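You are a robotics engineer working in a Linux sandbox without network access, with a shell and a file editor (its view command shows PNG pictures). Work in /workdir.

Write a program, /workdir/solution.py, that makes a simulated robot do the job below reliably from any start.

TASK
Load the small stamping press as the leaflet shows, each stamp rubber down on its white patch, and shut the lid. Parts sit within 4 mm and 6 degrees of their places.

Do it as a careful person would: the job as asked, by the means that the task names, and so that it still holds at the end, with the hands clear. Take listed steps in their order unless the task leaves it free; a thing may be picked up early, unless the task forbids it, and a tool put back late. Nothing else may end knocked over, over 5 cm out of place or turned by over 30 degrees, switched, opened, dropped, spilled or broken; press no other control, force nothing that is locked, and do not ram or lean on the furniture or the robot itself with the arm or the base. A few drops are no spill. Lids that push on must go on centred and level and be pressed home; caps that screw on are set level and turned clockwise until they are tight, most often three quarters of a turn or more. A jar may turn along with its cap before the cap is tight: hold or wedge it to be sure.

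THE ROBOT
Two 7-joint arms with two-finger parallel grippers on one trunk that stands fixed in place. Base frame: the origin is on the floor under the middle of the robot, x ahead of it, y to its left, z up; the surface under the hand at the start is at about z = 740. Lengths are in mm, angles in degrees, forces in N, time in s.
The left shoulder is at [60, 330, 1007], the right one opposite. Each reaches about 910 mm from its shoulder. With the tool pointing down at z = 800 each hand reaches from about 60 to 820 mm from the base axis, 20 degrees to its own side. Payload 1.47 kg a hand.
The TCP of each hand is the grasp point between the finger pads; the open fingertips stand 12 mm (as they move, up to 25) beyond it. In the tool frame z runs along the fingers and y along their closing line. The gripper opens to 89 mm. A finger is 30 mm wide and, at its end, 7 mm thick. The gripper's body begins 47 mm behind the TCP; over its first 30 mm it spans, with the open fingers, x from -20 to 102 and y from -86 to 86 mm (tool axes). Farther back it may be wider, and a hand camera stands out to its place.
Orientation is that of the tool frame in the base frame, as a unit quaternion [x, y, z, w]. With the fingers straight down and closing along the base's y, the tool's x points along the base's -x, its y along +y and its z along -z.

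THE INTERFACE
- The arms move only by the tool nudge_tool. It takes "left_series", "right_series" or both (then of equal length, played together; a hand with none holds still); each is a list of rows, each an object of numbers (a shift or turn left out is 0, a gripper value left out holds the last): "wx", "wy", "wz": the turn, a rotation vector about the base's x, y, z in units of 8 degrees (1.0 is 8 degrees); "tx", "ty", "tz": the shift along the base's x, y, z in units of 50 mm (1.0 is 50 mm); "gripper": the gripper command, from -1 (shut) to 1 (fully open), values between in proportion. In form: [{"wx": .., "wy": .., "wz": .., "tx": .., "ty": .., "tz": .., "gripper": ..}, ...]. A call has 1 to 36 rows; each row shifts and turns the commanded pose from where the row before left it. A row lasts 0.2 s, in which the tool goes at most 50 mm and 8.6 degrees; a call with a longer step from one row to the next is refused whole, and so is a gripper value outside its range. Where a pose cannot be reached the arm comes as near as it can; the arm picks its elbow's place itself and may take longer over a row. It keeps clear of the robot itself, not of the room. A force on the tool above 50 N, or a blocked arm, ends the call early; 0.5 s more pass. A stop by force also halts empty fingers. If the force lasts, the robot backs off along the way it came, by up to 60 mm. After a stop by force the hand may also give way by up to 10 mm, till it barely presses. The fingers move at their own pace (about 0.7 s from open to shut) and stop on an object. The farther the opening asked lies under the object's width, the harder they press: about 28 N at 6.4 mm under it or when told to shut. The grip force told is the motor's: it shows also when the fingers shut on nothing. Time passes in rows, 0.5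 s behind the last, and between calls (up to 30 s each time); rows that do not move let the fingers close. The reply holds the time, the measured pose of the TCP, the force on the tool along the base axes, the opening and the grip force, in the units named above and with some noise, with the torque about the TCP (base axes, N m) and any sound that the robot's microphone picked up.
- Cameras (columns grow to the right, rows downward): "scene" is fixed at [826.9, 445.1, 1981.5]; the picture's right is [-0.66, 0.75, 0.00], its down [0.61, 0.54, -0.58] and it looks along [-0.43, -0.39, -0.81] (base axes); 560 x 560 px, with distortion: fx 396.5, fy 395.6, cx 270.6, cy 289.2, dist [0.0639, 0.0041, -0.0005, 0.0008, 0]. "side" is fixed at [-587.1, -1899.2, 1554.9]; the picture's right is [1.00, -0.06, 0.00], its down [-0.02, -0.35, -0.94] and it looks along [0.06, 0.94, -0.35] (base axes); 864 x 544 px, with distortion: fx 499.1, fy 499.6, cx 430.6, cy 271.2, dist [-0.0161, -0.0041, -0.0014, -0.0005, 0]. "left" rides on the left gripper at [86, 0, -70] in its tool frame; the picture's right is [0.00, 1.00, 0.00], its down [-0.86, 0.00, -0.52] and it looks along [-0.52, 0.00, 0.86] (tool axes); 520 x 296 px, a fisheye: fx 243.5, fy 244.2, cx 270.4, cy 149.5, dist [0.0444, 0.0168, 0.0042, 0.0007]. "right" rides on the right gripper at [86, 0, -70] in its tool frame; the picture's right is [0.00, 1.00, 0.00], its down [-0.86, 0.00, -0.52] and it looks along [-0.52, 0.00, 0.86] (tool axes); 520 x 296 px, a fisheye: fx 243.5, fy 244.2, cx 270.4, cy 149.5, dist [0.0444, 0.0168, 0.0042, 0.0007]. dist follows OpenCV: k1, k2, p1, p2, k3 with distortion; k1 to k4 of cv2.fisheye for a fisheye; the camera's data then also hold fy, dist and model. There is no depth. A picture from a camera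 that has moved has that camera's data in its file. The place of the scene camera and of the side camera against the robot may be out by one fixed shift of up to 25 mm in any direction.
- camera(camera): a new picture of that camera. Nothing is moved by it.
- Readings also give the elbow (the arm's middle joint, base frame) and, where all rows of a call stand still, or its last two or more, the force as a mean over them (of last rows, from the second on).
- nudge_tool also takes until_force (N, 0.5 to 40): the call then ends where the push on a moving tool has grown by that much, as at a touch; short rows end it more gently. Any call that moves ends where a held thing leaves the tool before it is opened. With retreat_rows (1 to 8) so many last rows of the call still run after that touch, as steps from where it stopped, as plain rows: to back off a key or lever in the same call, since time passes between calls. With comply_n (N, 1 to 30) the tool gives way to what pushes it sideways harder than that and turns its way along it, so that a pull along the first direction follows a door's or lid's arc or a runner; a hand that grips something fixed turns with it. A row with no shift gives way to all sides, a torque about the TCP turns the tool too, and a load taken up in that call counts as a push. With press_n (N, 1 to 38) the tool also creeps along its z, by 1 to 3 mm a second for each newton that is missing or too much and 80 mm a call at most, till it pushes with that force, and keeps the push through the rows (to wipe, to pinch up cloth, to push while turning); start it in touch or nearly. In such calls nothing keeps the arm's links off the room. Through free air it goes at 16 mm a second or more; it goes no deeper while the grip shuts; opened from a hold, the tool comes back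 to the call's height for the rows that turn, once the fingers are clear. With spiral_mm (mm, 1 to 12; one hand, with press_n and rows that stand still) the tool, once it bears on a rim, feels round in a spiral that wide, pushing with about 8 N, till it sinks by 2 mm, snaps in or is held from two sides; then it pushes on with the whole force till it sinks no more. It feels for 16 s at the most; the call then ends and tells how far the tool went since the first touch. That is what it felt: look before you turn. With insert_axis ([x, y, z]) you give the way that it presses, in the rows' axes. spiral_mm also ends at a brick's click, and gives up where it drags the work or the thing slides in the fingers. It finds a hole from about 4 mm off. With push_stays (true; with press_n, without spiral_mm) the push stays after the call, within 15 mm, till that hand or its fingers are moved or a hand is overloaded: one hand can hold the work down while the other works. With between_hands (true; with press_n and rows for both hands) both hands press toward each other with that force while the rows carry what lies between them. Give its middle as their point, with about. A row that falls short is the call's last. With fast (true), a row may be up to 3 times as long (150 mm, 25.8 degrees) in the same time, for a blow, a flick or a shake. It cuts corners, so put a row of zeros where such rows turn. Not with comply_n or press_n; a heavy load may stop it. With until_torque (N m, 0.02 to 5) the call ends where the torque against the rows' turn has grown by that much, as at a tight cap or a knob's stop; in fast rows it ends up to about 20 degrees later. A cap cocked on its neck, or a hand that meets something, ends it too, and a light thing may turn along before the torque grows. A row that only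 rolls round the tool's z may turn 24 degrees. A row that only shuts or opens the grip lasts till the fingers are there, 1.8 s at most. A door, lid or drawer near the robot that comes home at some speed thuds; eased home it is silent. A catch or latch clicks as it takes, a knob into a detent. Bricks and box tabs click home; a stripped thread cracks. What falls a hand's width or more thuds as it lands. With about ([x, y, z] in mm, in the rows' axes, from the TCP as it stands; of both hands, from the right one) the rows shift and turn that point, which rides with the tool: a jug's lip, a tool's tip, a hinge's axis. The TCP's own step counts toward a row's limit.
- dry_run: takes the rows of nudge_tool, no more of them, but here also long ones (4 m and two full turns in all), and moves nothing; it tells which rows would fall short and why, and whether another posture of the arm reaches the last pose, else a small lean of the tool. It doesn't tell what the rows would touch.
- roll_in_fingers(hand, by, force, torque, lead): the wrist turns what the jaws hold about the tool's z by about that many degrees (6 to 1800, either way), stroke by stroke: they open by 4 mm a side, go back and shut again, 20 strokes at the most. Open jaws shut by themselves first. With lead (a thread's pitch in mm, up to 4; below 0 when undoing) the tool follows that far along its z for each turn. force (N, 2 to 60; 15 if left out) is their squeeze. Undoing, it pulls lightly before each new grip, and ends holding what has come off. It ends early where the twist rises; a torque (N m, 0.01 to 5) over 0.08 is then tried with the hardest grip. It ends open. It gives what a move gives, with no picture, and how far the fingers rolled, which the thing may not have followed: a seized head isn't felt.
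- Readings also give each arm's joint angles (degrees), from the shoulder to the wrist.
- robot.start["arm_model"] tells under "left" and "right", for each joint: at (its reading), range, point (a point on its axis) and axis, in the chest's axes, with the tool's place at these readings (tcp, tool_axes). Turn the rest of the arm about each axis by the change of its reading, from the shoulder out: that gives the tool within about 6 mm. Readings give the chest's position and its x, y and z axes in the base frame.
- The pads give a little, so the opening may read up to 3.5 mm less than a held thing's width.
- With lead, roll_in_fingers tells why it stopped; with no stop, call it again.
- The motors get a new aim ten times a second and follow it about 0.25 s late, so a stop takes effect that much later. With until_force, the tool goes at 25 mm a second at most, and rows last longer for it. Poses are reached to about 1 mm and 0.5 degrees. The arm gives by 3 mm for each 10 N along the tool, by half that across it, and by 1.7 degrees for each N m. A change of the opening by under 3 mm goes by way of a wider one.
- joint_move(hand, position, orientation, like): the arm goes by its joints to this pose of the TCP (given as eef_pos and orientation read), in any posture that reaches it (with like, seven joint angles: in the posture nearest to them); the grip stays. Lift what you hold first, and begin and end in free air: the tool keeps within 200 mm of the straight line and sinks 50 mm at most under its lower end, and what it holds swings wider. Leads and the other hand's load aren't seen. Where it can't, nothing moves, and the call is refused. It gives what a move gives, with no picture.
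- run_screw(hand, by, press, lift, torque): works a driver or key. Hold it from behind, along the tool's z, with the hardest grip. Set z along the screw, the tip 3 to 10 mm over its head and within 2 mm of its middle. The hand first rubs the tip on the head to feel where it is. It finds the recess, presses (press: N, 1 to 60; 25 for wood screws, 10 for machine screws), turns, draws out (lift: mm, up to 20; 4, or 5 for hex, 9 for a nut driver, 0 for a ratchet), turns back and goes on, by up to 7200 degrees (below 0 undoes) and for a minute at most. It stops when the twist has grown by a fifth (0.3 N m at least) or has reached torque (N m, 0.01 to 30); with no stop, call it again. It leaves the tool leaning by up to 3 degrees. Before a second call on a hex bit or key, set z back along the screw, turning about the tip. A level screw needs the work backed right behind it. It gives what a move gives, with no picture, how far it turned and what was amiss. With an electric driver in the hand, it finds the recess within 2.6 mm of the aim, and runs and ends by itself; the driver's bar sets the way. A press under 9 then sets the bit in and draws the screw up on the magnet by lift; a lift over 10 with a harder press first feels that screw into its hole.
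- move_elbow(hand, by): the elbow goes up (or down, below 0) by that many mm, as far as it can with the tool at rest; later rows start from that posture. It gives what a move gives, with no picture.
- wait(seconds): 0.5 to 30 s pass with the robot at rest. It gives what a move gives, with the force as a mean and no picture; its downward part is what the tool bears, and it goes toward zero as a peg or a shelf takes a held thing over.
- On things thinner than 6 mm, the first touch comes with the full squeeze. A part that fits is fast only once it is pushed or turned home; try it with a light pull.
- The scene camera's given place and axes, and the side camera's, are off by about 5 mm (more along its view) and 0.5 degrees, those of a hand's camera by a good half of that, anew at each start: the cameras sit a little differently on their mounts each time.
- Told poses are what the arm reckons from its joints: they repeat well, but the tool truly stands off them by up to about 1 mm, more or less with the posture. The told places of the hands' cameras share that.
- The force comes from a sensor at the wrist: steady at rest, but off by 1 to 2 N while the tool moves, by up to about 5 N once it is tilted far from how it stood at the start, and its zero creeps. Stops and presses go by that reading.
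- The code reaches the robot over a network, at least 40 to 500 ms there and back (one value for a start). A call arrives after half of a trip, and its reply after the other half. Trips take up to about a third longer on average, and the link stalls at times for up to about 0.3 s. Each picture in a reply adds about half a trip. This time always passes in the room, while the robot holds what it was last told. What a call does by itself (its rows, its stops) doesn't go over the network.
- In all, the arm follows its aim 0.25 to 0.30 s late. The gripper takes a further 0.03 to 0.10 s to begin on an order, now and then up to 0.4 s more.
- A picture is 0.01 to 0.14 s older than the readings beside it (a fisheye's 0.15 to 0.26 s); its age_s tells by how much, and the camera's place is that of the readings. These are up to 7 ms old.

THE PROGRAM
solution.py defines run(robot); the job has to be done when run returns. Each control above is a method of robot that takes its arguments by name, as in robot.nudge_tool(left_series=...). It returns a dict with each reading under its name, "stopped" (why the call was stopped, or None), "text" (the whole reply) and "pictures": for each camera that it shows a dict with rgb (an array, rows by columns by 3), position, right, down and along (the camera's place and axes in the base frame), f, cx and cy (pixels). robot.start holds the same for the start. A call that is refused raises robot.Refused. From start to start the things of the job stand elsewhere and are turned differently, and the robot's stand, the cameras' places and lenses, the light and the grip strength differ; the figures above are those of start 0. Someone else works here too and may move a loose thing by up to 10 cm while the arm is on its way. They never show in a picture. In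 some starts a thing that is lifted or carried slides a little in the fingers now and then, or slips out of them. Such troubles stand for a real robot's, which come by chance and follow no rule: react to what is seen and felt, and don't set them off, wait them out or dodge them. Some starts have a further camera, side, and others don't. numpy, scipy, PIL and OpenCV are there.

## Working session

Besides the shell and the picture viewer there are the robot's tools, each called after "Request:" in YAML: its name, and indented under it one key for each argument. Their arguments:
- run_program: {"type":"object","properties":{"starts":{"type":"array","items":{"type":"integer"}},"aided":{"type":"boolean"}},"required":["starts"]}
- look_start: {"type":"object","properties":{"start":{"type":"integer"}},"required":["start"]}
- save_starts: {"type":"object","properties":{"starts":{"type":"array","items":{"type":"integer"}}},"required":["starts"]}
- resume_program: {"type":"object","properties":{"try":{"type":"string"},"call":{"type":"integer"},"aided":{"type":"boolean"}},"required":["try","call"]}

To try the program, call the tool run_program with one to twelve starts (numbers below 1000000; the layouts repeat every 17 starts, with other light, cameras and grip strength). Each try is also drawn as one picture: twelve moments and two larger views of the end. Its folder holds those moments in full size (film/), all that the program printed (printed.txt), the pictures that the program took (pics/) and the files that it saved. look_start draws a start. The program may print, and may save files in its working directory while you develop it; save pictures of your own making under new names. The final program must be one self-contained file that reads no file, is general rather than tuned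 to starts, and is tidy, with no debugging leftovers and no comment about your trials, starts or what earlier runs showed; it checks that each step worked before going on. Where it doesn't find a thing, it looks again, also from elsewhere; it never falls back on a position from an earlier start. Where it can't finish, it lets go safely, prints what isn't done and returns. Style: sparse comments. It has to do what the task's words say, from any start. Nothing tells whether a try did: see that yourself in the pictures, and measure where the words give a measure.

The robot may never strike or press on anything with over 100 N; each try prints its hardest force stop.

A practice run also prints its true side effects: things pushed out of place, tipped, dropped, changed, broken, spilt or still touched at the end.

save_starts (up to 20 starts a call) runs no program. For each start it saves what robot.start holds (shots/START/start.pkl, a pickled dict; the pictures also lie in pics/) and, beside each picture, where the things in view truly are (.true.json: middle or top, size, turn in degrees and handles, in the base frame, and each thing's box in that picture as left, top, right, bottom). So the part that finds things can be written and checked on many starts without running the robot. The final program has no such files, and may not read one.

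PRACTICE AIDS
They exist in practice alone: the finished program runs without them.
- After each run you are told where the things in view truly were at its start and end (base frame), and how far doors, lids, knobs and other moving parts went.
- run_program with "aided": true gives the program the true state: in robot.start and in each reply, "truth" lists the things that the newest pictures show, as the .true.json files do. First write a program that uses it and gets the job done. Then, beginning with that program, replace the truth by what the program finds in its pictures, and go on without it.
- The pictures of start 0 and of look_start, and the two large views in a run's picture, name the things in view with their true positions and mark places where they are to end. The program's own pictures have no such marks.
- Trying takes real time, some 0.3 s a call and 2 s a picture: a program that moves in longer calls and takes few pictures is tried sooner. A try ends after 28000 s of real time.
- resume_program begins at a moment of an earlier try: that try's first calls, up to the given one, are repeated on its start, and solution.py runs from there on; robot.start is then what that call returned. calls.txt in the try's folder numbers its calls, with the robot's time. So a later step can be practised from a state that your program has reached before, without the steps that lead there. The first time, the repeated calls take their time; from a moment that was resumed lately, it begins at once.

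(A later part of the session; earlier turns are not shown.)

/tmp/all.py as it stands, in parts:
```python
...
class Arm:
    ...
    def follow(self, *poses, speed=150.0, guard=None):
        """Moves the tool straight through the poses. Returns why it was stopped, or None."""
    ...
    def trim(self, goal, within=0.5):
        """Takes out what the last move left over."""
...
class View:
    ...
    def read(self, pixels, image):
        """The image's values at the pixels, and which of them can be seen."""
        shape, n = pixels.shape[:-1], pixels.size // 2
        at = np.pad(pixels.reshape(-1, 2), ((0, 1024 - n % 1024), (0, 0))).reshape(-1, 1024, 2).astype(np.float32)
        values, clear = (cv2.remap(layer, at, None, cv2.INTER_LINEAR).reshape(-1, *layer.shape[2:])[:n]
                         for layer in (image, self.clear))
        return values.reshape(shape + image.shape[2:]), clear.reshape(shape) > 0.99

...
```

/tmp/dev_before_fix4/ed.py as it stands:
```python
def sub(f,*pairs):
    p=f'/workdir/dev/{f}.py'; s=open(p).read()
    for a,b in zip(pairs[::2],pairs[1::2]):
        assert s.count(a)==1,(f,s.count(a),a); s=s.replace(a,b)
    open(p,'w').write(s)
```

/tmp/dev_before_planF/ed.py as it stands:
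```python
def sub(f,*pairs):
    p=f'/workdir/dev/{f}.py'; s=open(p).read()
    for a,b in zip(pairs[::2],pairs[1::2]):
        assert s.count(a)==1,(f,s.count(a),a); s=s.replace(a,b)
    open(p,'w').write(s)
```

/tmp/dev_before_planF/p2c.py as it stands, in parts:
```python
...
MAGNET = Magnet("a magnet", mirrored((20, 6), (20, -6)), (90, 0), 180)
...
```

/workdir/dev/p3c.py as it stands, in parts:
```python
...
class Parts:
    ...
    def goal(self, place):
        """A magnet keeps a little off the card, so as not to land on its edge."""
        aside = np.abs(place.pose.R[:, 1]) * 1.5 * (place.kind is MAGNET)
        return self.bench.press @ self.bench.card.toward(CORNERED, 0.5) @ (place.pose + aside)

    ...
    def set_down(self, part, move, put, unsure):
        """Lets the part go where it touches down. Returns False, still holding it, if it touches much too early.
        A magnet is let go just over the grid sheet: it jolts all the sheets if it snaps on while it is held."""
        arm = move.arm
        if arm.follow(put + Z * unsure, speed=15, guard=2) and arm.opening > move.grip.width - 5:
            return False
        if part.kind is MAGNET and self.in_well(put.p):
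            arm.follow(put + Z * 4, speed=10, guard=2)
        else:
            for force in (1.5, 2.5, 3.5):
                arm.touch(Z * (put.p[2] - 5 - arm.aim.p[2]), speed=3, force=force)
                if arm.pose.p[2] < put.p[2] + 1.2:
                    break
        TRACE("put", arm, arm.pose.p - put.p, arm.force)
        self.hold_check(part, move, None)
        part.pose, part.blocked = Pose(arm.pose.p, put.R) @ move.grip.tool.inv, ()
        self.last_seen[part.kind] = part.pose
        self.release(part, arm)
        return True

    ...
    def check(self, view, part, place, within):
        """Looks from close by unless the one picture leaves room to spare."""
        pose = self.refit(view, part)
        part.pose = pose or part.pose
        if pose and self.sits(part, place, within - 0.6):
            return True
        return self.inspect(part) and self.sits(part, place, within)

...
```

Request:
resume_program:
  try: "082_start501"
  call: 256
  aided: true

```text
start 501: the program ran to its end; ended at 670 s after 264 calls; force stops 2, the hardest at 50 N; side effects: none; picture: runs/086_start501/film.png
truly, at the start (base frame, mm): small stamping press middle [524.0, -30.0, 749.0], turned 114.0 degrees; daisy rubber stamp middle [695.0, 362.0, 752.0], turned 90.0 degrees; butterfly rubber stamp middle [695.0, 298.0, 752.0], turned 90.0 degrees; star rubber stamp middle [696.0, 234.0, 752.0], turned 90.0 degrees; leaf rubber stamp middle [628.0, 370.0, 752.0], turned 90.0 degrees; heart rubber stamp middle [627.0, 322.0, 752.0], turned 90.0 degrees; greeting rubber stamp middle [628.0, 248.0, 752.0], turned 90.0 degrees; teal magnet middle [761.0, 440.0, 744.0], turned 138.0 degrees; teal magnet middle [723.0, 46.0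, 744.0], turned -56.0 degrees; teal magnet middle [721.0, 110.0, 744.0], turned 83.0 degrees; teal magnet middle [678.0, 143.0, 744.0], turned 109.0 degrees; lilac card panel middle [578.0, -309.0, 803.0], turned -95.0 degrees; magnetic grid sheet middle [574.0, -349.0, 820.0], turned -95.0 degrees; thick foam pad middle [570.0, -389.0, 820.0], turned 85.0 degrees; small press lid middle [446.0, 143.0, 760.0], turned to 178.0 degrees (shut 0.0, open 178.0); stamp board middle [610.0, 300.0, 744.0], turned -90.0 degrees
truly, at the end (base frame, mm): small stamping press middle [535.0, -17.0, 749.0], turned 113.0 degrees; daisy rubber stamp middle [695.0, 362.0, 752.0], turned 90.0 degrees; butterfly rubber stamp middle [695.0, 298.0, 752.0], turned 90.0 degrees; star rubber stamp middle [696.0, 234.0, 752.0], turned 90.0 degrees; leaf rubber stamp middle [628.0, 370.0, 752.0], turned 90.0 degrees; heart rubber stamp middle [627.0, 322.0, 752.0], turned 90.0 degrees; greeting rubber stamp middle [628.0, 248.0, 752.0], turned 90.0 degrees; teal magnet middle [761.0, 440.0, 744.0], turned 138.0 degrees; teal magnet middle [723.0, 46.0, 744.0], turned -56.0 degrees; teal magnet middle [492.0, -96.0, 753.0], turned 114.0 degrees; teal magnet middle [474.0, -87.0, 753.0], turned 114.0 degrees; lilac card panel middle [546.0, 1.0, 750.0], turned 113.0 degrees; magnetic grid sheet middle [536.0, -21.0, 749.0], turned 113.0 degrees; small press lid middle [463.0, 158.0, 760.0], turned to 178.0 degrees (shut 0.0, open 178.0); sheet holder middle [574.0, -349.0, 756.0], turned -95.0 degrees; stamp board middle [610.0, 300.0, 744.0], turned -90.0 degrees
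truly, parts that move: small press lid turns from 0 (shut) to 178 (open) degrees: 178 at the start, 178 to 178 on the way, 178 at the end
a 0 3 0 6t5 12 2 6 18 9 9
f 1(1) 5(3) 6(2) 8t6(3) 24(2) 11(0) 6(1) 6(-2) 6(2) 3(1)
g 1 1 1 1t5 3 18 6 10 7 4
h 1 3t6 6t7 56 12 9 21 7 10 5
```

```bash
cd /workdir && python3 - <<'E'
exec(open('dev/ed.py').read())
sub('p3c','''            arm.follow(put + Z * 4, speed=10, guard=2)
''','''            arm.trim(put + Z * unsure, 0.3)
''',
'''        """Looks from close by unless the one picture leaves room to spare."""
''','''        """Looks from close by unless the one picture leaves room to spare.
        A magnet is left alone if it may be, as it takes the grid sheet along when it is lifted."""
        within = 3.6 if part.kind is MAGNET else within
''',
'* 1.5 * (place','* 1.6 * (place')
E
sed -n '/def set_down/,/def shift/p' dev/p3c.py; sh mk.sh dev/x3.py
```

```text
    def set_down(self, part, move, put, unsure):
        """Lets the part go where it touches down. Returns False, still holding it, if it touches much too early.
        A magnet is let go just over the grid sheet: it jolts all the sheets if it snaps on while it is held."""
        arm = move.arm
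        if arm.follow(put + Z * unsure, speed=15, guard=2) and arm.opening > move.grip.width - 5:
            return False
        if part.kind is MAGNET and self.in_well(put.p):
            arm.trim(put + Z * unsure, 0.3)
        else:
            for force in (1.5, 2.5, 3.5):
                arm.touch(Z * (put.p[2] - 5 - arm.aim.p[2]), speed=3, force=force)
                if arm.pose.p[2] < put.p[2] + 1.2:
                    break
        TRACE("put", arm, arm.pose.p - put.p, arm.force)
        self.hold_check(part, move, None)
        part.pose, part.blocked = Pose(arm.pose.p, put.R) @ move.grip.tool.inv, ()
        self.last_seen[part.kind] = part.pose
        self.release(part, arm)
        return True

    def shift(self, part, move):
```

Request:
run_program:
  starts: [500,501,509,510,511,512,513,514,515,516,517,518]
  aided: true

```text
start 500: the program ran to its end; ended at 1113 s after 677 calls; force stops 0; side effects: none; picture: runs/087_start500/film.png
truly, at the start (base frame, mm): small stamping press middle [608.0, -35.0, 749.0], turned 171.0 degrees; daisy rubber stamp middle [695.0, 412.0, 752.0], turned 90.0 degrees; butterfly rubber stamp middle [695.0, 348.0, 752.0], turned 90.0 degrees; star rubber stamp middle [696.0, 284.0, 752.0], turned 90.0 degrees; leaf rubber stamp middle [628.0, 420.0, 752.0], turned 90.0 degrees; heart rubber stamp middle [627.0, 372.0, 752.0], turned 90.0 degrees; greeting rubber stamp middle [628.0, 298.0, 752.0], turned 90.0 degrees; teal magnet middle [525.0, 260.0, 752.0], turned -170.0 degrees; teal magnet middle [384.0, 363.0, 744.0], turned -1.0 degrees; teal magnet middle [450.0, 225.0, 744.0], turned 91.0 degrees; teal magnet middle [452.0, 85.0, 744.0], turned 56.0 degrees; lilac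 card panel middle [598.0, -253.0, 803.0], turned -77.0 degrees; magnetic grid sheet middle [607.0, -292.0, 820.0], turned -77.0 degrees; thick foam pad middle [615.0, -331.0, 820.0], turned 103.0 degrees; small press lid middle [421.0, -5.0, 760.0], turned to 178.0 degrees (shut 0.0, open 178.0); teal napkin middle [616.0, 612.0, 762.0], its own corners [[526.0, 676.0, 783.0], [540.0, 547.0, 744.0], [699.0, 554.0, 744.0], [674.0, 673.0, 744.0]], 29% lying open
truly, at the end (base frame, mm): small stamping press middle [608.0, -35.0, 749.0], turned 171.0 degrees; daisy rubber stamp middle [645.0, -65.0, 754.0], turned -8.0 degrees; butterfly rubber stamp middle [594.0, -72.0, 754.0], turned -24.0 degrees; star rubber stamp middle [600.0, -22.0, 754.0], turned -8.0 degrees; leaf rubber stamp middle [669.0, -10.0, 754.0], turned 12.0 degrees; heart rubber stamp middle [635.0, -6.0, 754.0], turned -9.0 degrees; greeting rubber stamp middle [638.0, 36.0, 754.0], turned -8.0 degrees; teal magnet middle [589.0, -104.0, 753.0], turned 171.0 degrees; teal magnet middle [643.0, -113.0, 753.0], turned -8.0 degrees; teal magnet middle [562.0, -57.0, 753.0], turned 82.0 degrees; teal magnet middle [576.0, 33.0, 753.0], turned 82.0 degrees; lilac card panel middle [631.0, -21.0, 750.0], turned 171.0 degrees; magnetic grid sheet middle [612.0, -37.0, 749.0], turned 171.0 degrees; thick foam pad middle [611.0, -37.0, 746.0], turned 171.0 degrees; small press lid middle [612.0, -36.0, 761.0], turned to -0.2 degrees (shut 0.0, open 178.0); press leaflet middle [860.0, 79.0, 873.0], turned -89.0 degrees
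truly, parts that move: small press lid turns from 0 (shut) to 178 (open) degrees: 178 at the start, -0.3 to 178 on the way, -0.2 at the end
The press is loaded and shut.
fo1.6 gr1.6 li1.1 te3.4 te2.4 te1.7 te0.5 st1.1 bu1.5 da2.3 gr1.7 le0.4 he1.7 lid[-0.2] 324slid

start 501: the program ran to its end; ended at 1071 s after 711 calls; force stops 0; side effects: none; picture: runs/087_start501/film.png
truly, at the start (base frame, mm): small stamping press middle [524.0, -30.0, 749.0], turned 114.0 degrees; daisy rubber stamp middle [695.0, 362.0, 752.0], turned 90.0 degrees; butterfly rubber stamp middle [695.0, 298.0, 752.0], turned 90.0 degrees; star rubber stamp middle [696.0, 234.0, 752.0], turned 90.0 degrees; leaf rubber stamp middle [628.0, 370.0, 752.0], turned 90.0 degrees; heart rubber stamp middle [627.0, 322.0, 752.0], turned 90.0 degrees; greeting rubber stamp middle [628.0, 248.0, 752.0], turned 90.0 degrees; teal magnet middle [761.0, 440.0, 744.0], turned 138.0 degrees; teal magnet middle [723.0, 46.0, 744.0], turned -56.0 degrees; teal magnet middle [721.0, 110.0, 744.0], turned 83.0 degrees; teal magnet middle [678.0, 143.0, 744.0], turned 109.0 degrees; lilac card panel middle [578.0, -309.0, 803.0], turned -95.0 degrees; magnetic grid sheet middle [574.0, -349.0, 820.0], turned -95.0 degrees; thick foam pad middle [570.0, -389.0, 820.0], turned 85.0 degrees; small press lid middle [446.0, 143.0, 760.0], turned to 178.0 degrees (shut 0.0, open 178.0); stamp board middle [610.0, 300.0, 744.0], turned -90.0 degrees
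truly, at the end (base frame, mm): small stamping press middle [524.0, -31.0, 749.0], turned 114.0 degrees; daisy rubber stamp middle [519.0, -81.0, 754.0], turned -65.0 degrees; butterfly rubber stamp middle [487.0, -39.0, 754.0], turned -80.0 degrees; star rubber stamp middle [532.0, -16.0, 754.0], turned -65.0 degrees; leaf rubber stamp middle [578.0, -68.0, 754.0], turned -45.0 degrees; heart rubber stamp middle [565.0, -36.0, 754.0], turned -65.0 degrees; greeting rubber stamp middle [601.0, -16.0, 754.0], turned -65.0 degrees; teal magnet middle [562.0, 34.0, 753.0], turned -155.0 degrees; teal magnet middle [481.0, -3.0, 753.0], turned 26.0 degrees; teal magnet middle [457.0, -53.0, 753.0], turned 115.0 degrees; teal magnet middle [480.0, -103.0, 753.0], turned 114.0 degrees; lilac card panel middle [549.0, -43.0, 750.0], turned 114.0 degrees; magnetic grid sheet middle [525.0, -34.0, 749.0], turned 114.0 degrees; thick foam pad middle [526.0, -34.0, 746.0], turned 114.0 degrees; small press lid middle [526.0, -35.0, 761.0], turned to -0.2 degrees (shut 0.0, open 178.0); press leaflet middle [855.0, 15.0, 873.0], turned -90.0 degrees
truly, parts that move: small press lid turns from 0 (shut) to 178 (open) degrees: 178 at the start, -0.2 to 178 on the way, -0.2 at the end
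The press is loaded and shut.
fo0.6 gr0.5 li0.3 te1.0 te1.2 te1.9 te2.4 st1.0 bu0.5 da1.0 gr1.0 le0.7 he1.3 lid[-0.2] 482miss 548lost 551miss

start 509: the program ran to its end; ended at 1225 s after 694 calls; force stops 0; side effects: none; picture: runs/087_start509/film.png
truly, at the start (base frame, mm): small stamping press middle [448.0, -65.0, 749.0], turned 74.0 degrees; daisy rubber stamp middle [695.0, 312.0, 752.0], turned 90.0 degrees; butterfly rubber stamp middle [695.0, 248.0, 752.0], turned 90.0 degrees; star rubber stamp middle [696.0, 184.0, 752.0], turned 90.0 degrees; leaf rubber stamp middle [628.0, 320.0, 752.0], turned 90.0 degrees; heart rubber stamp middle [627.0, 272.0, 752.0], turned 90.0 degrees; greeting rubber stamp middle [628.0, 198.0, 752.0], turned 90.0 degrees; teal magnet middle [594.0, 246.0, 752.0], turned -94.0 degrees; teal magnet middle [645.0, -36.0, 744.0], turned -112.0 degrees; teal magnet middle [539.0, 395.0, 744.0], turned -12.0 degrees; teal magnet middle [637.0, 137.0, 749.0], turned -156.0 degrees; lilac card panel middle [620.0, -346.0, 803.0], turned -95.0 degrees; magnetic grid sheet middle [617.0, -386.0, 820.0], turned -95.0 degrees; thick foam pad middle [613.0, -426.0, 820.0], turned 85.0 degrees; small press lid middle [499.0, 117.0, 760.0], turned to 178.0 degrees (shut 0.0, open 178.0); sheet holder middle [617.0, -386.0, 756.0], turned -95.0 degrees
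truly, at the end (base frame, mm): small stamping press middle [447.0, -64.0, 749.0], turned 75.0 degrees; daisy rubber stamp middle [411.0, -100.0, 754.0], turned -105.0 degrees; butterfly rubber stamp middle [413.0, -46.0, 754.0], turned -120.0 degrees; star rubber stamp middle [461.0, -58.0, 754.0], turned -105.0 degrees; leaf rubber stamp middle [465.0, -129.0, 754.0], turned -85.0 degrees; heart rubber stamp middle [474.0, -96.0, 754.0], turned -105.0 degrees; greeting rubber stamp middle [514.0, -102.0, 754.0], turned -105.0 degrees; teal magnet middle [367.0, -90.0, 753.0], turned -105.0 degrees; teal magnet middle [432.0, -16.0, 753.0], turned 165.0 degrees; teal magnet middle [381.0, -38.0, 753.0], turned 75.0 degrees; teal magnet middle [520.0, -41.0, 753.0], turned 165.0 degrees; lilac card panel middle [458.0, -90.0, 750.0], turned 75.0 degrees; magnetic grid sheet middle [445.0, -68.0, 749.0], turned 75.0 degrees; thick foam pad middle [446.0, -67.0, 746.0], turned 75.0 degrees; small press lid middle [446.0, -69.0, 761.0], turned to -0.2 degrees (shut 0.0, open 178.0); stamp board middle [610.0, 250.0, 744.0], turned -90.0 degrees
truly, parts that move: small press lid turns from 0 (shut) to 178 (open) degrees: 178 at the start, -0.2 to 178 on the way, -0.2 at the end
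The press is loaded and shut.
fo0.4 gr1.2 li0.9 te2.1 te1.6 te0.9 te1.5 st0.9 bu0.7 da1.3 gr1.7 le1.4 he1.5 lid[-0.2]

start 510: the program ran to its end; ended at 975 s after 584 calls; force stops 0; side effects: none; picture: runs/087_start510/film.png
truly, at the start (base frame, mm): small stamping press middle [484.0, 15.0, 749.0], turned 122.0 degrees; daisy rubber stamp middle [695.0, 362.0, 752.0], turned 90.0 degrees; butterfly rubber stamp middle [695.0, 298.0, 752.0], turned 90.0 degrees; star rubber stamp middle [696.0, 234.0, 752.0], turned 90.0 degrees; leaf rubber stamp middle [628.0, 370.0, 752.0], turned 90.0 degrees; heart rubber stamp middle [627.0, 322.0, 752.0], turned 90.0 degrees; greeting rubber stamp middle [628.0, 248.0, 752.0], turned 90.0 degrees; teal magnet middle [599.0, 461.0, 744.0], turned -16.0 degrees; teal magnet middle [710.0, 146.0, 744.0], turned -157.0 degrees; teal magnet middle [531.0, 410.0, 751.0], turned 55.0 degrees; teal magnet middle [775.0, 287.0, 744.0], turned -21.0 degrees; lilac card panel middle [619.0, -277.0, 803.0], turned -98.0 degrees; magnetic grid sheet middle [613.0, -316.0, 820.0], turned -98.0 degrees; thick foam pad middle [608.0, -356.0, 820.0], turned 82.0 degrees; small press lid middle [384.0, 176.0, 760.0], turned to 178.0 degrees (shut 0.0, open 178.0); stamp board middle [610.0, 300.0, 744.0], turned -90.0 degrees
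truly, at the end (base frame, mm): small stamping press middle [484.0, 15.0, 749.0], turned 122.0 degrees; daisy rubber stamp middle [486.0, -35.0, 754.0], turned -59.0 degrees; butterfly rubber stamp middle [450.0, 3.0, 754.0], turned -73.0 degrees; star rubber stamp middle [491.0, 31.0, 754.0], turned -58.0 degrees; leaf rubber stamp middle [544.0, -15.0, 754.0], turned -38.0 degrees; heart rubber stamp middle [525.0, 15.0, 754.0], turned -58.0 degrees; greeting rubber stamp middle [559.0, 39.0, 754.0], turned -58.0 degrees; teal magnet middle [438.0, 37.0, 753.0], turned 32.0 degrees; teal magnet middle [450.0, -62.0, 753.0], turned -58.0 degrees; teal magnet middle [515.0, 85.0, 753.0], turned 32.0 degrees; teal magnet middle [421.0, -14.0, 753.0], turned -58.0 degrees; lilac card panel middle [511.0, 6.0, 750.0], turned 122.0 degrees; magnetic grid sheet middle [486.0, 12.0, 749.0], turned 122.0 degrees; thick foam pad middle [485.0, 12.0, 746.0], turned 122.0 degrees; small press lid middle [487.0, 11.0, 761.0], turned to -0.2 degrees (shut 0.0, open 178.0); stamp board middle [610.0, 300.0, 744.0], turned -90.0 degrees
truly, parts that move: small press lid turns from 0 (shut) to 178 (open) degrees: 178 at the start, -0.2 to 178 on the way, -0.2 at the end
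The press is loaded and shut.
fo0.8 gr0.2 li0.4 te0.6 te0.7 te1.5 te2.1 st1.6 bu2.1 da0.5 gr0.7 le1.7 he1.2 lid[-0.2]

start 511: the program ran to its end; ended at 1049 s after 613 calls; force stops 0; side effects: none; picture: runs/087_start511/film.png
truly, at the start (base frame, mm): small stamping press middle [651.0, 10.0, 749.0], turned 151.0 degrees; daisy rubber stamp middle [745.0, 362.0, 752.0], turned 90.0 degrees; butterfly rubber stamp middle [745.0, 298.0, 752.0], turned 90.0 degrees; star rubber stamp middle [747.0, 234.0, 752.0], turned 90.0 degrees; leaf rubber stamp middle [678.0, 370.0, 752.0], turned 90.0 degrees; heart rubber stamp middle [678.0, 322.0, 752.0], turned 90.0 degrees; greeting rubber stamp middle [678.0, 248.0, 752.0], turned 90.0 degrees; teal magnet middle [695.0, 438.0, 744.0], turned -176.0 degrees; teal magnet middle [804.0, 289.0, 744.0], turned 93.0 degrees; teal magnet middle [511.0, 317.0, 744.0], turned 170.0 degrees; teal magnet middle [562.0, 440.0, 744.0], turned -29.0 degrees; lilac card panel middle [636.0, -300.0, 803.0], turned -86.0 degrees; magnetic grid sheet middle [639.0, -340.0, 820.0], turned -86.0 degrees; thick foam pad middle [641.0, -380.0, 820.0], turned 94.0 degrees; small press lid middle [486.0, 103.0, 760.0], turned to 178.0 degrees (shut 0.0, open 178.0)
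truly, at the end (base frame, mm): small stamping press middle [651.0, 9.0, 749.0], turned 151.0 degrees; daisy rubber stamp middle [677.0, -33.0, 754.0], turned -29.0 degrees; butterfly rubber stamp middle [625.0, -19.0, 754.0], turned -43.0 degrees; star rubber stamp middle [648.0, 25.0, 754.0], turned -29.0 degrees; leaf rubber stamp middle [716.0, 11.0, 754.0], turned -9.0 degrees; heart rubber stamp middle [687.0, 28.0, 754.0], turned -28.0 degrees; greeting rubber stamp middle [704.0, 66.0, 754.0], turned -28.0 degrees; teal magnet middle [601.0, 6.0, 753.0], turned -118.0 degrees; teal magnet middle [643.0, 85.0, 753.0], turned 62.0 degrees; teal magnet middle [611.0, -49.0, 753.0], turned 152.0 degrees; teal magnet middle [658.0, -75.0, 753.0], turned -28.0 degrees; lilac card panel middle [678.0, 14.0, 750.0], turned 151.0 degrees; magnetic grid sheet middle [654.0, 7.0, 749.0], turned 151.0 degrees; thick foam pad middle [655.0, 8.0, 746.0], turned 151.0 degrees; small press lid middle [655.0, 7.0, 761.0], turned to -0.2 degrees (shut 0.0, open 178.0); press leaflet middle [905.0, 15.0, 873.0], turned -90.0 degrees
truly, parts that move: small press lid turns from 0 (shut) to 178 (open) degrees: 178 at the start, -0.2 to 178 on the way, -0.2 at the end
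The press is loaded and shut.
fo1.2 gr0.3 li0.6 te1.4 te1.3 te0.9 te2.3 st0.7 bu1.3 da0.4 gr1.0 le1.1 he0.4 lid[-0.2]

start 512: the program ran to its end; ended at 1198 s after 716 calls; force stops 0; side effects: none; picture: runs/087_start512/film.png
truly, at the start (base frame, mm): small stamping press middle [616.0, -42.0, 749.0], turned 89.0 degrees; daisy rubber stamp middle [695.0, 362.0, 752.0], turned 90.0 degrees; butterfly rubber stamp middle [695.0, 298.0, 752.0], turned 90.0 degrees; star rubber stamp middle [697.0, 234.0, 752.0], turned 90.0 degrees; leaf rubber stamp middle [628.0, 370.0, 752.0], turned 90.0 degrees; heart rubber stamp middle [628.0, 322.0, 752.0], turned 90.0 degrees; greeting rubber stamp middle [628.0, 248.0, 752.0], turned 90.0 degrees; teal magnet middle [712.0, 426.0, 744.0], turned -147.0 degrees; teal magnet middle [765.0, 394.0, 744.0], turned 95.0 degrees; teal magnet middle [779.0, 452.0, 744.0], turned -35.0 degrees; teal magnet middle [459.0, 56.0, 744.0], turned 54.0 degrees; lilac card panel middle [601.0, -279.0, 803.0], turned -108.0 degrees; magnetic grid sheet middle [589.0, -317.0, 820.0], turned -108.0 degrees; thick foam pad middle [577.0, -355.0, 820.0], turned 72.0 degrees; sheet holder middle [589.0, -317.0, 756.0], turned -108.0 degrees
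truly, at the end (base frame, mm): small stamping press middle [615.0, -42.0, 749.0], turned 90.0 degrees; daisy rubber stamp middle [591.0, -85.0, 754.0], turned -91.0 degrees; butterfly rubber stamp middle [578.0, -33.0, 754.0], turned -105.0 degrees; star rubber stamp middle [627.0, -33.0, 754.0], turned -89.0 degrees; leaf rubber stamp middle [649.0, -99.0, 754.0], turned -71.0 degrees; heart rubber stamp middle [650.0, -63.0, 754.0], turned -89.0 degrees; greeting rubber stamp middle [691.0, -63.0, 754.0], turned -90.0 degrees; teal magnet middle [588.0, 1.0, 753.0], turned -180.0 degrees; teal magnet middle [545.0, -89.0, 753.0], turned 90.0 degrees; teal magnet middle [545.0, -34.0, 753.0], turned -90.0 degrees; teal magnet middle [677.0, 1.0, 753.0], turned 0.0 degrees; lilac card panel middle [633.0, -63.0, 750.0], turned 90.0 degrees; magnetic grid sheet middle [615.0, -46.0, 749.0], turned 90.0 degrees; thick foam pad middle [615.0, -45.0, 746.0], turned 90.0 degrees; small press lid middle [615.0, -47.0, 761.0], turned to -0.2 degrees (shut 0.0, open 178.0); press leaflet middle [850.0, 46.0, 873.0], turned -90.0 degrees
truly, parts that move: small press lid turns from 0 (shut) to 178 (open) degrees: 178 at the start, -0.2 to 178 on the way, -0.2 at the end
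The press is loaded and shut.
fo0.5 gr0.5 li0.4 te1.5 te1.3 te1.7 te1.4 st1.2 bu1.4 da0.5 gr2.1 le0.6 he1.4 lid[-0.2] 403miss

start 513: the program ran to its end; ended at 1150 s after 657 calls; force stops 0; side effects: none; picture: runs/087_start513/film.png
truly, at the start (base frame, mm): small stamping press middle [501.0, -25.0, 749.0], turned 129.0 degrees; daisy rubber stamp middle [695.0, 362.0, 752.0], turned 90.0 degrees; butterfly rubber stamp middle [695.0, 298.0, 752.0], turned 90.0 degrees; star rubber stamp middle [696.0, 234.0, 752.0], turned 90.0 degrees; leaf rubber stamp middle [628.0, 370.0, 752.0], turned 90.0 degrees; heart rubber stamp middle [627.0, 322.0, 752.0], turned 90.0 degrees; greeting rubber stamp middle [628.0, 248.0, 752.0], turned 90.0 degrees; teal magnet middle [472.0, 434.0, 744.0], turned 150.0 degrees; teal magnet middle [580.0, 421.0, 744.0], turned -23.0 degrees; teal magnet middle [698.0, 107.0, 744.0], turned -117.0 degrees; teal magnet middle [438.0, 375.0, 744.0], turned -105.0 degrees; lilac card panel middle [581.0, -286.0, 803.0], turned -93.0 degrees; magnetic grid sheet middle [579.0, -326.0, 820.0], turned -93.0 degrees; thick foam pad middle [577.0, -366.0, 820.0], turned 87.0 degrees; small press lid middle [382.0, 122.0, 760.0], turned to 178.0 degrees (shut 0.0, open 178.0); sheet holder middle [579.0, -326.0, 756.0], turned -93.0 degrees
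truly, at the end (base frame, mm): small stamping press middle [501.0, -25.0, 749.0], turned 129.0 degrees; daisy rubber stamp middle [511.0, -73.0, 754.0], turned -51.0 degrees; butterfly rubber stamp middle [467.0, -42.0, 754.0], turned -65.0 degrees; star rubber stamp middle [505.0, -8.0, 754.0], turned -51.0 degrees; leaf rubber stamp middle [564.0, -48.0, 754.0], turned -30.0 degrees; heart rubber stamp middle [543.0, -21.0, 754.0], turned -50.0 degrees; greeting rubber stamp middle [572.0, 9.0, 754.0], turned -51.0 degrees; teal magnet middle [477.0, -106.0, 753.0], turned 129.0 degrees; teal magnet middle [443.0, -64.0, 753.0], turned -50.0 degrees; teal magnet middle [523.0, 48.0, 753.0], turned -141.0 degrees; teal magnet middle [454.0, -10.0, 753.0], turned -140.0 degrees; lilac card panel middle [529.0, -30.0, 750.0], turned 129.0 degrees; magnetic grid sheet middle [503.0, -28.0, 749.0], turned 129.0 degrees; thick foam pad middle [504.0, -28.0, 746.0], turned 129.0 degrees; small press lid middle [504.0, -29.0, 761.0], turned to -0.2 degrees (shut 0.0, open 178.0); sheet holder middle [579.0, -326.0, 756.0], turned -93.0 degrees
truly, parts that move: small press lid turns from 0 (shut) to 178 (open) degrees: 178 at the start, -0.2 to 178 on the way, -0.2 at the end
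The press is loaded and shut.
fo0.8 gr0.4 li0.6 te0.8 te1.3 te0.4 te1.3 st1.4 bu0.5 da1.9 gr1.0 le1.1 he1.3 lid[-0.2] 550miss 576miss

start 514: the program ran to its end; ended at 948 s after 585 calls; force stops 0; side effects: none; picture: runs/087_start514/film.png
truly, at the start (base frame, mm): small stamping press middle [579.0, -95.0, 749.0], turned 160.0 degrees; daisy rubber stamp middle [745.0, 262.0, 752.0], turned 90.0 degrees; butterfly rubber stamp middle [745.0, 198.0, 752.0], turned 90.0 degrees; star rubber stamp middle [746.0, 134.0, 752.0], turned 90.0 degrees; leaf rubber stamp middle [678.0, 270.0, 752.0], turned 90.0 degrees; heart rubber stamp middle [677.0, 222.0, 752.0], turned 90.0 degrees; greeting rubber stamp middle [678.0, 148.0, 752.0], turned 90.0 degrees; teal magnet middle [490.0, 216.0, 744.0], turned -36.0 degrees; teal magnet middle [818.0, 175.0, 744.0], turned -98.0 degrees; teal magnet middle [596.0, 347.0, 744.0], turned -79.0 degrees; teal magnet middle [520.0, 339.0, 744.0], turned -15.0 degrees; lilac card panel middle [698.0, -392.0, 803.0], turned -96.0 degrees; magnetic grid sheet middle [693.0, -432.0, 820.0], turned -96.0 degrees; thick foam pad middle [689.0, -472.0, 820.0], turned 84.0 degrees; small press lid middle [400.0, -31.0, 760.0], turned to 178.0 degrees (shut 0.0, open 178.0); stamp board middle [660.0, 200.0, 744.0], turned -90.0 degrees
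truly, at the end (base frame, mm): small stamping press middle [579.0, -95.0, 749.0], turned 160.0 degrees; daisy rubber stamp middle [610.0, -134.0, 754.0], turned -20.0 degrees; butterfly rubber stamp middle [558.0, -128.0, 754.0], turned -35.0 degrees; star rubber stamp middle [573.0, -80.0, 754.0], turned -20.0 degrees; leaf rubber stamp middle [643.0, -85.0, 754.0], turned 1.0 degrees; heart rubber stamp middle [610.0, -71.0, 754.0], turned -20.0 degrees; greeting rubber stamp middle [622.0, -30.0, 754.0], turned -20.0 degrees; teal magnet middle [601.0, -178.0, 753.0], turned -20.0 degrees; teal magnet middle [559.0, -23.0, 753.0], turned -110.0 degrees; teal magnet middle [549.0, -160.0, 753.0], turned -20.0 degrees; teal magnet middle [529.0, -106.0, 753.0], turned 70.0 degrees; lilac card panel middle [605.0, -86.0, 750.0], turned 160.0 degrees; magnetic grid sheet middle [583.0, -96.0, 749.0], turned 160.0 degrees; thick foam pad middle [582.0, -97.0, 746.0], turned 160.0 degrees; small press lid middle [583.0, -97.0, 761.0], turned to -0.2 degrees (shut 0.0, open 178.0); press leaflet middle [911.0, -90.0, 873.0], turned -88.0 degrees
truly, parts that move: small press lid turns from 0 (shut) to 178 (open) degrees: 178 at the start, -0.2 to 178 on the way, -0.2 at the end
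The press is loaded and shut.
fo0.9 gr0.7 li0.7 te2.1 te2.7 te1.8 te2.8 st1.2 bu1.1 da2.0 gr1.2 le2.7 he1.9 lid[-0.2]

start 515: the program ran to its end; ended at 1145 s after 746 calls; force stops 0; side effects: none; picture: runs/087_start515/film.png
truly, at the start (base frame, mm): small stamping press middle [678.0, -73.0, 749.0], turned -90.0 degrees; daisy rubber stamp middle [745.0, 262.0, 752.0], turned 90.0 degrees; butterfly rubber stamp middle [745.0, 198.0, 752.0], turned 90.0 degrees; star rubber stamp middle [746.0, 134.0, 752.0], turned 90.0 degrees; leaf rubber stamp middle [678.0, 270.0, 752.0], turned 90.0 degrees; heart rubber stamp middle [677.0, 222.0, 752.0], turned 90.0 degrees; greeting rubber stamp middle [678.0, 148.0, 752.0], turned 90.0 degrees; teal magnet middle [707.0, 355.0, 744.0], turned -148.0 degrees; teal magnet middle [523.0, 306.0, 744.0], turned -122.0 degrees; teal magnet middle [800.0, 170.0, 746.0], turned -96.0 degrees; teal magnet middle [552.0, 90.0, 751.0], turned 95.0 degrees; lilac card panel middle [639.0, -412.0, 803.0], turned -78.0 degrees; magnetic grid sheet middle [648.0, -451.0, 820.0], turned -78.0 degrees; thick foam pad middle [657.0, -490.0, 820.0], turned 102.0 degrees; stamp board middle [660.0, 200.0, 744.0], turned -90.0 degrees; small press lid middle [678.0, -262.0, 760.0], turned to 178.0 degrees (shut 0.0, open 178.0)
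truly, at the end (base frame, mm): small stamping press middle [676.0, -73.0, 749.0], turned -90.0 degrees; daisy rubber stamp middle [701.0, -30.0, 754.0], turned 90.0 degrees; butterfly rubber stamp middle [714.0, -82.0, 754.0], turned 75.0 degrees; star rubber stamp middle [664.0, -83.0, 754.0], turned 89.0 degrees; leaf rubber stamp middle [644.0, -16.0, 754.0], turned 110.0 degrees; heart rubber stamp middle [642.0, -50.0, 754.0], turned 89.0 degrees; greeting rubber stamp middle [601.0, -53.0, 754.0], turned 90.0 degrees; teal magnet middle [747.0, -25.0, 753.0], turned 90.0 degrees; teal magnet middle [747.0, -80.0, 753.0], turned 90.0 degrees; teal magnet middle [612.0, -116.0, 753.0], turned 1.0 degrees; teal magnet middle [701.0, -116.0, 753.0], turned -180.0 degrees; lilac card panel middle [659.0, -51.0, 750.0], turned -90.0 degrees; magnetic grid sheet middle [677.0, -69.0, 749.0], turned -90.0 degrees; thick foam pad middle [676.0, -70.0, 746.0], turned -90.0 degrees; small press lid middle [676.0, -68.0, 761.0], turned to -0.2 degrees (shut 0.0, open 178.0); press leaflet middle [905.0, -85.0, 873.0], turned -90.0 degrees
truly, parts that move: small press lid turns from 0 (shut) to 178 (open) degrees: 178 at the start, -0.2 to 178 on the way, -0.2 at the end
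The press is loaded and shut.
fo0.5 gr1.1 li1.2 te2.2 te2.0 te2.7 te1.7 st0.8 bu1.4 da0.9 gr1.7 le2.1 he0.9 lid[-0.2] 424miss

start 516: the program ran to its end; ended at 1142 s after 592 calls; force stops 0; side effects: none; picture: runs/087_start516/film.png
truly, at the start (base frame, mm): small stamping press middle [550.0, -2.0, 749.0], turned 92.0 degrees; daisy rubber stamp middle [745.0, 412.0, 752.0], turned 90.0 degrees; butterfly rubber stamp middle [745.0, 348.0, 752.0], turned 90.0 degrees; star rubber stamp middle [746.0, 284.0, 752.0], turned 90.0 degrees; leaf rubber stamp middle [678.0, 420.0, 752.0], turned 90.0 degrees; heart rubber stamp middle [677.0, 372.0, 752.0], turned 90.0 degrees; greeting rubber stamp middle [678.0, 298.0, 752.0], turned 90.0 degrees; teal magnet middle [619.0, 321.0, 752.0], turned -139.0 degrees; teal magnet middle [681.0, 517.0, 744.0], turned -50.0 degrees; teal magnet middle [581.0, 487.0, 744.0], turned 111.0 degrees; teal magnet middle [699.0, 100.0, 744.0], turned 105.0 degrees; lilac card panel middle [611.0, -245.0, 803.0], turned -67.0 degrees; magnetic grid sheet middle [627.0, -282.0, 820.0], turned -67.0 degrees; thick foam pad middle [642.0, -319.0, 820.0], turned 113.0 degrees; small press lid middle [544.0, 188.0, 760.0], turned to 178.0 degrees (shut 0.0, open 178.0); sheet holder middle [627.0, -282.0, 756.0], turned -67.0 degrees
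truly, at the end (base frame, mm): small stamping press middle [550.0, -2.0, 749.0], turned 92.0 degrees; daisy rubber stamp middle [527.0, -47.0, 754.0], turned -87.0 degrees; butterfly rubber stamp middle [513.0, 5.0, 754.0], turned -102.0 degrees; star rubber stamp middle [562.0, 8.0, 754.0], turned -87.0 degrees; leaf rubber stamp middle [586.0, -57.0, 754.0], turned -67.0 degrees; heart rubber stamp middle [585.0, -22.0, 754.0], turned -88.0 degrees; greeting rubber stamp middle [626.0, -17.0, 754.0], turned -88.0 degrees; teal magnet middle [521.0, 40.0, 753.0], turned -177.0 degrees; teal magnet middle [612.0, 44.0, 753.0], turned 3.0 degrees; teal magnet middle [479.0, 2.0, 753.0], turned 93.0 degrees; teal magnet middle [482.0, -52.0, 753.0], turned 93.0 degrees; lilac card panel middle [569.0, -23.0, 750.0], turned 92.0 degrees; magnetic grid sheet middle [550.0, -6.0, 749.0], turned 92.0 degrees; thick foam pad middle [550.0, -5.0, 746.0], turned 92.0 degrees; small press lid middle [550.0, -7.0, 761.0], turned to -0.2 degrees (shut 0.0, open 178.0); sheet holder middle [627.0, -282.0, 756.0], turned -67.0 degrees
truly, parts that move: small press lid turns from 0 (shut) to 178 (open) degrees: 178 at the start, -0.2 to 178 on the way, -0.2 at the end
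The press is loaded and shut.
fo0.5 gr0.5 li0.3 te1.1 te1.9 te1.7 te2.1 st0.6 bu0.9 da0.9 gr1.6 le0.4 he1.0 lid[-0.2]

start 517: the program ran to its end; ended at 1311 s after 666 calls; force stops 0; side effects: none; picture: runs/087_start517/film.png
truly, at the start (base frame, mm): small stamping press middle [608.0, -35.0, 749.0], turned 171.0 degrees; daisy rubber stamp middle [695.0, 412.0, 752.0], turned 90.0 degrees; butterfly rubber stamp middle [695.0, 348.0, 752.0], turned 90.0 degrees; star rubber stamp middle [697.0, 284.0, 752.0], turned 90.0 degrees; leaf rubber stamp middle [628.0, 420.0, 752.0], turned 90.0 degrees; heart rubber stamp middle [628.0, 372.0, 752.0], turned 90.0 degrees; greeting rubber stamp middle [628.0, 298.0, 752.0], turned 90.0 degrees; teal magnet middle [525.0, 260.0, 752.0], turned -170.0 degrees; teal magnet middle [384.0, 363.0, 744.0], turned -1.0 degrees; teal magnet middle [450.0, 225.0, 744.0], turned 91.0 degrees; teal magnet middle [452.0, 85.0, 744.0], turned 56.0 degrees; lilac card panel middle [598.0, -253.0, 803.0], turned -77.0 degrees; magnetic grid sheet middle [606.0, -292.0, 820.0], turned -77.0 degrees; thick foam pad middle [615.0, -331.0, 820.0], turned 103.0 degrees; stamp board middle [610.0, 350.0, 744.0], turned -90.0 degrees; small press lid middle [421.0, -5.0, 760.0], turned to 178.0 degrees (shut 0.0, open 178.0)
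truly, at the end (base frame, mm): small stamping press middle [608.0, -36.0, 749.0], turned 172.0 degrees; daisy rubber stamp middle [647.0, -67.0, 754.0], turned -9.0 degrees; butterfly rubber stamp middle [595.0, -72.0, 754.0], turned -23.0 degrees; star rubber stamp middle [599.0, -23.0, 754.0], turned -8.0 degrees; leaf rubber stamp middle [668.0, -11.0, 754.0], turned 12.0 degrees; heart rubber stamp middle [634.0, -5.0, 754.0], turned -8.0 degrees; greeting rubber stamp middle [637.0, 37.0, 754.0], turned -9.0 degrees; teal magnet middle [590.0, -105.0, 753.0], turned 172.0 degrees; teal magnet middle [643.0, -112.0, 753.0], turned -8.0 degrees; teal magnet middle [561.0, -57.0, 753.0], turned 82.0 degrees; teal magnet middle [575.0, 32.0, 753.0], turned 82.0 degrees; lilac card panel middle [631.0, -21.0, 750.0], turned 172.0 degrees; magnetic grid sheet middle [611.0, -37.0, 749.0], turned 172.0 degrees; thick foam pad middle [611.0, -37.0, 746.0], turned 172.0 degrees; small press lid middle [612.0, -37.0, 761.0], turned to -0.2 degrees (shut 0.0, open 178.0); press leaflet middle [860.0, 78.0, 873.0], turned -89.0 degrees
truly, parts that move: small press lid turns from 0 (shut) to 178 (open) degrees: 178 at the start, -0.2 to 178 on the way, -0.2 at the end
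The press is loaded and shut.
fo0.7 gr0.7 li0.9 te2.4 te1.9 te2.1 te1.0 st1.6 bu0.4 da0.8 gr1.1 le1.1 he1.1 lid[-0.2]

start 518: the program ran to its end; ended at 877 s after 562 calls; force stops 0; side effects: none; picture: runs/087_start518/film.png
truly, at the start (base frame, mm): small stamping press middle [524.0, -30.0, 749.0], turned 114.0 degrees; daisy rubber stamp middle [695.0, 362.0, 752.0], turned 90.0 degrees; butterfly rubber stamp middle [695.0, 298.0, 752.0], turned 90.0 degrees; star rubber stamp middle [696.0, 234.0, 752.0], turned 90.0 degrees; leaf rubber stamp middle [628.0, 370.0, 752.0], turned 90.0 degrees; heart rubber stamp middle [627.0, 322.0, 752.0], turned 90.0 degrees; greeting rubber stamp middle [628.0, 248.0, 752.0], turned 90.0 degrees; teal magnet middle [761.0, 440.0, 744.0], turned 138.0 degrees; teal magnet middle [723.0, 46.0, 744.0], turned -56.0 degrees; teal magnet middle [721.0, 110.0, 744.0], turned 83.0 degrees; teal magnet middle [678.0, 143.0, 744.0], turned 109.0 degrees; lilac card panel middle [578.0, -309.0, 803.0], turned -95.0 degrees; magnetic grid sheet middle [574.0, -349.0, 820.0], turned -95.0 degrees; thick foam pad middle [570.0, -389.0, 820.0], turned 85.0 degrees; small press lid middle [446.0, 143.0, 760.0], turned to 178.0 degrees (shut 0.0, open 178.0); stamp board middle [610.0, 300.0, 744.0], turned -90.0 degrees
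truly, at the end (base frame, mm): small stamping press middle [524.0, -30.0, 749.0], turned 114.0 degrees; daisy rubber stamp middle [520.0, -79.0, 754.0], turned -66.0 degrees; butterfly rubber stamp middle [487.0, -37.0, 754.0], turned -82.0 degrees; star rubber stamp middle [532.0, -16.0, 754.0], turned -67.0 degrees; leaf rubber stamp middle [578.0, -68.0, 754.0], turned -46.0 degrees; heart rubber stamp middle [565.0, -35.0, 754.0], turned -67.0 degrees; greeting rubber stamp middle [601.0, -17.0, 754.0], turned -66.0 degrees; teal magnet middle [479.0, -101.0, 753.0], turned 114.0 degrees; teal magnet middle [564.0, 34.0, 753.0], turned 24.0 degrees; teal magnet middle [457.0, -52.0, 753.0], turned 113.0 degrees; teal magnet middle [483.0, -1.0, 753.0], turned 23.0 degrees; lilac card panel middle [549.0, -42.0, 750.0], turned 114.0 degrees; magnetic grid sheet middle [526.0, -33.0, 749.0], turned 114.0 degrees; thick foam pad middle [525.0, -33.0, 746.0], turned 114.0 degrees; small press lid middle [526.0, -34.0, 761.0], turned to -0.2 degrees (shut 0.0, open 178.0); press leaflet middle [855.0, 15.0, 873.0], turned -90.0 degrees
truly, parts that move: small press lid turns from 0 (shut) to 178 (open) degrees: 178 at the start, -0.2 to 178 on the way, -0.2 at the end
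The press is loaded and shut.
fo0.5 gr0.6 li0.4 te1.4 te1.2 te2.2 te0.8 st0.5 bu1.1 da0.9 gr0.8 le0.3 he1.6 lid[-0.2]
```

```bash
cd /workdir && cat final.sh && sh final.sh && python3 dev/lint.py; wc solution.py; ls
```

```text
cd /workdir; cat dev/p1.py dev/p2a.py dev/p2.py dev/p2c.py dev/p2d.py dev/p2e.py dev/p3*.py | grep -v '^ *TRACE(' > solution.py; python3 -c "import ast;ast.parse(open('solution.py').read())"; wc -l solution.py
2163 solution.py
once: ['__add__', '__matmul__']
undefined: {'trouble'}
doubt 861 unused {'pose', 'views'}
templates 917 unused {'close'}
release 1961 unused {'part'}
attr never read: set()
  2163  12574 102911 solution.py
dev
final.sh
mk.sh
pics
runs
shots
show_truth.py
solution.py
start0
v
```

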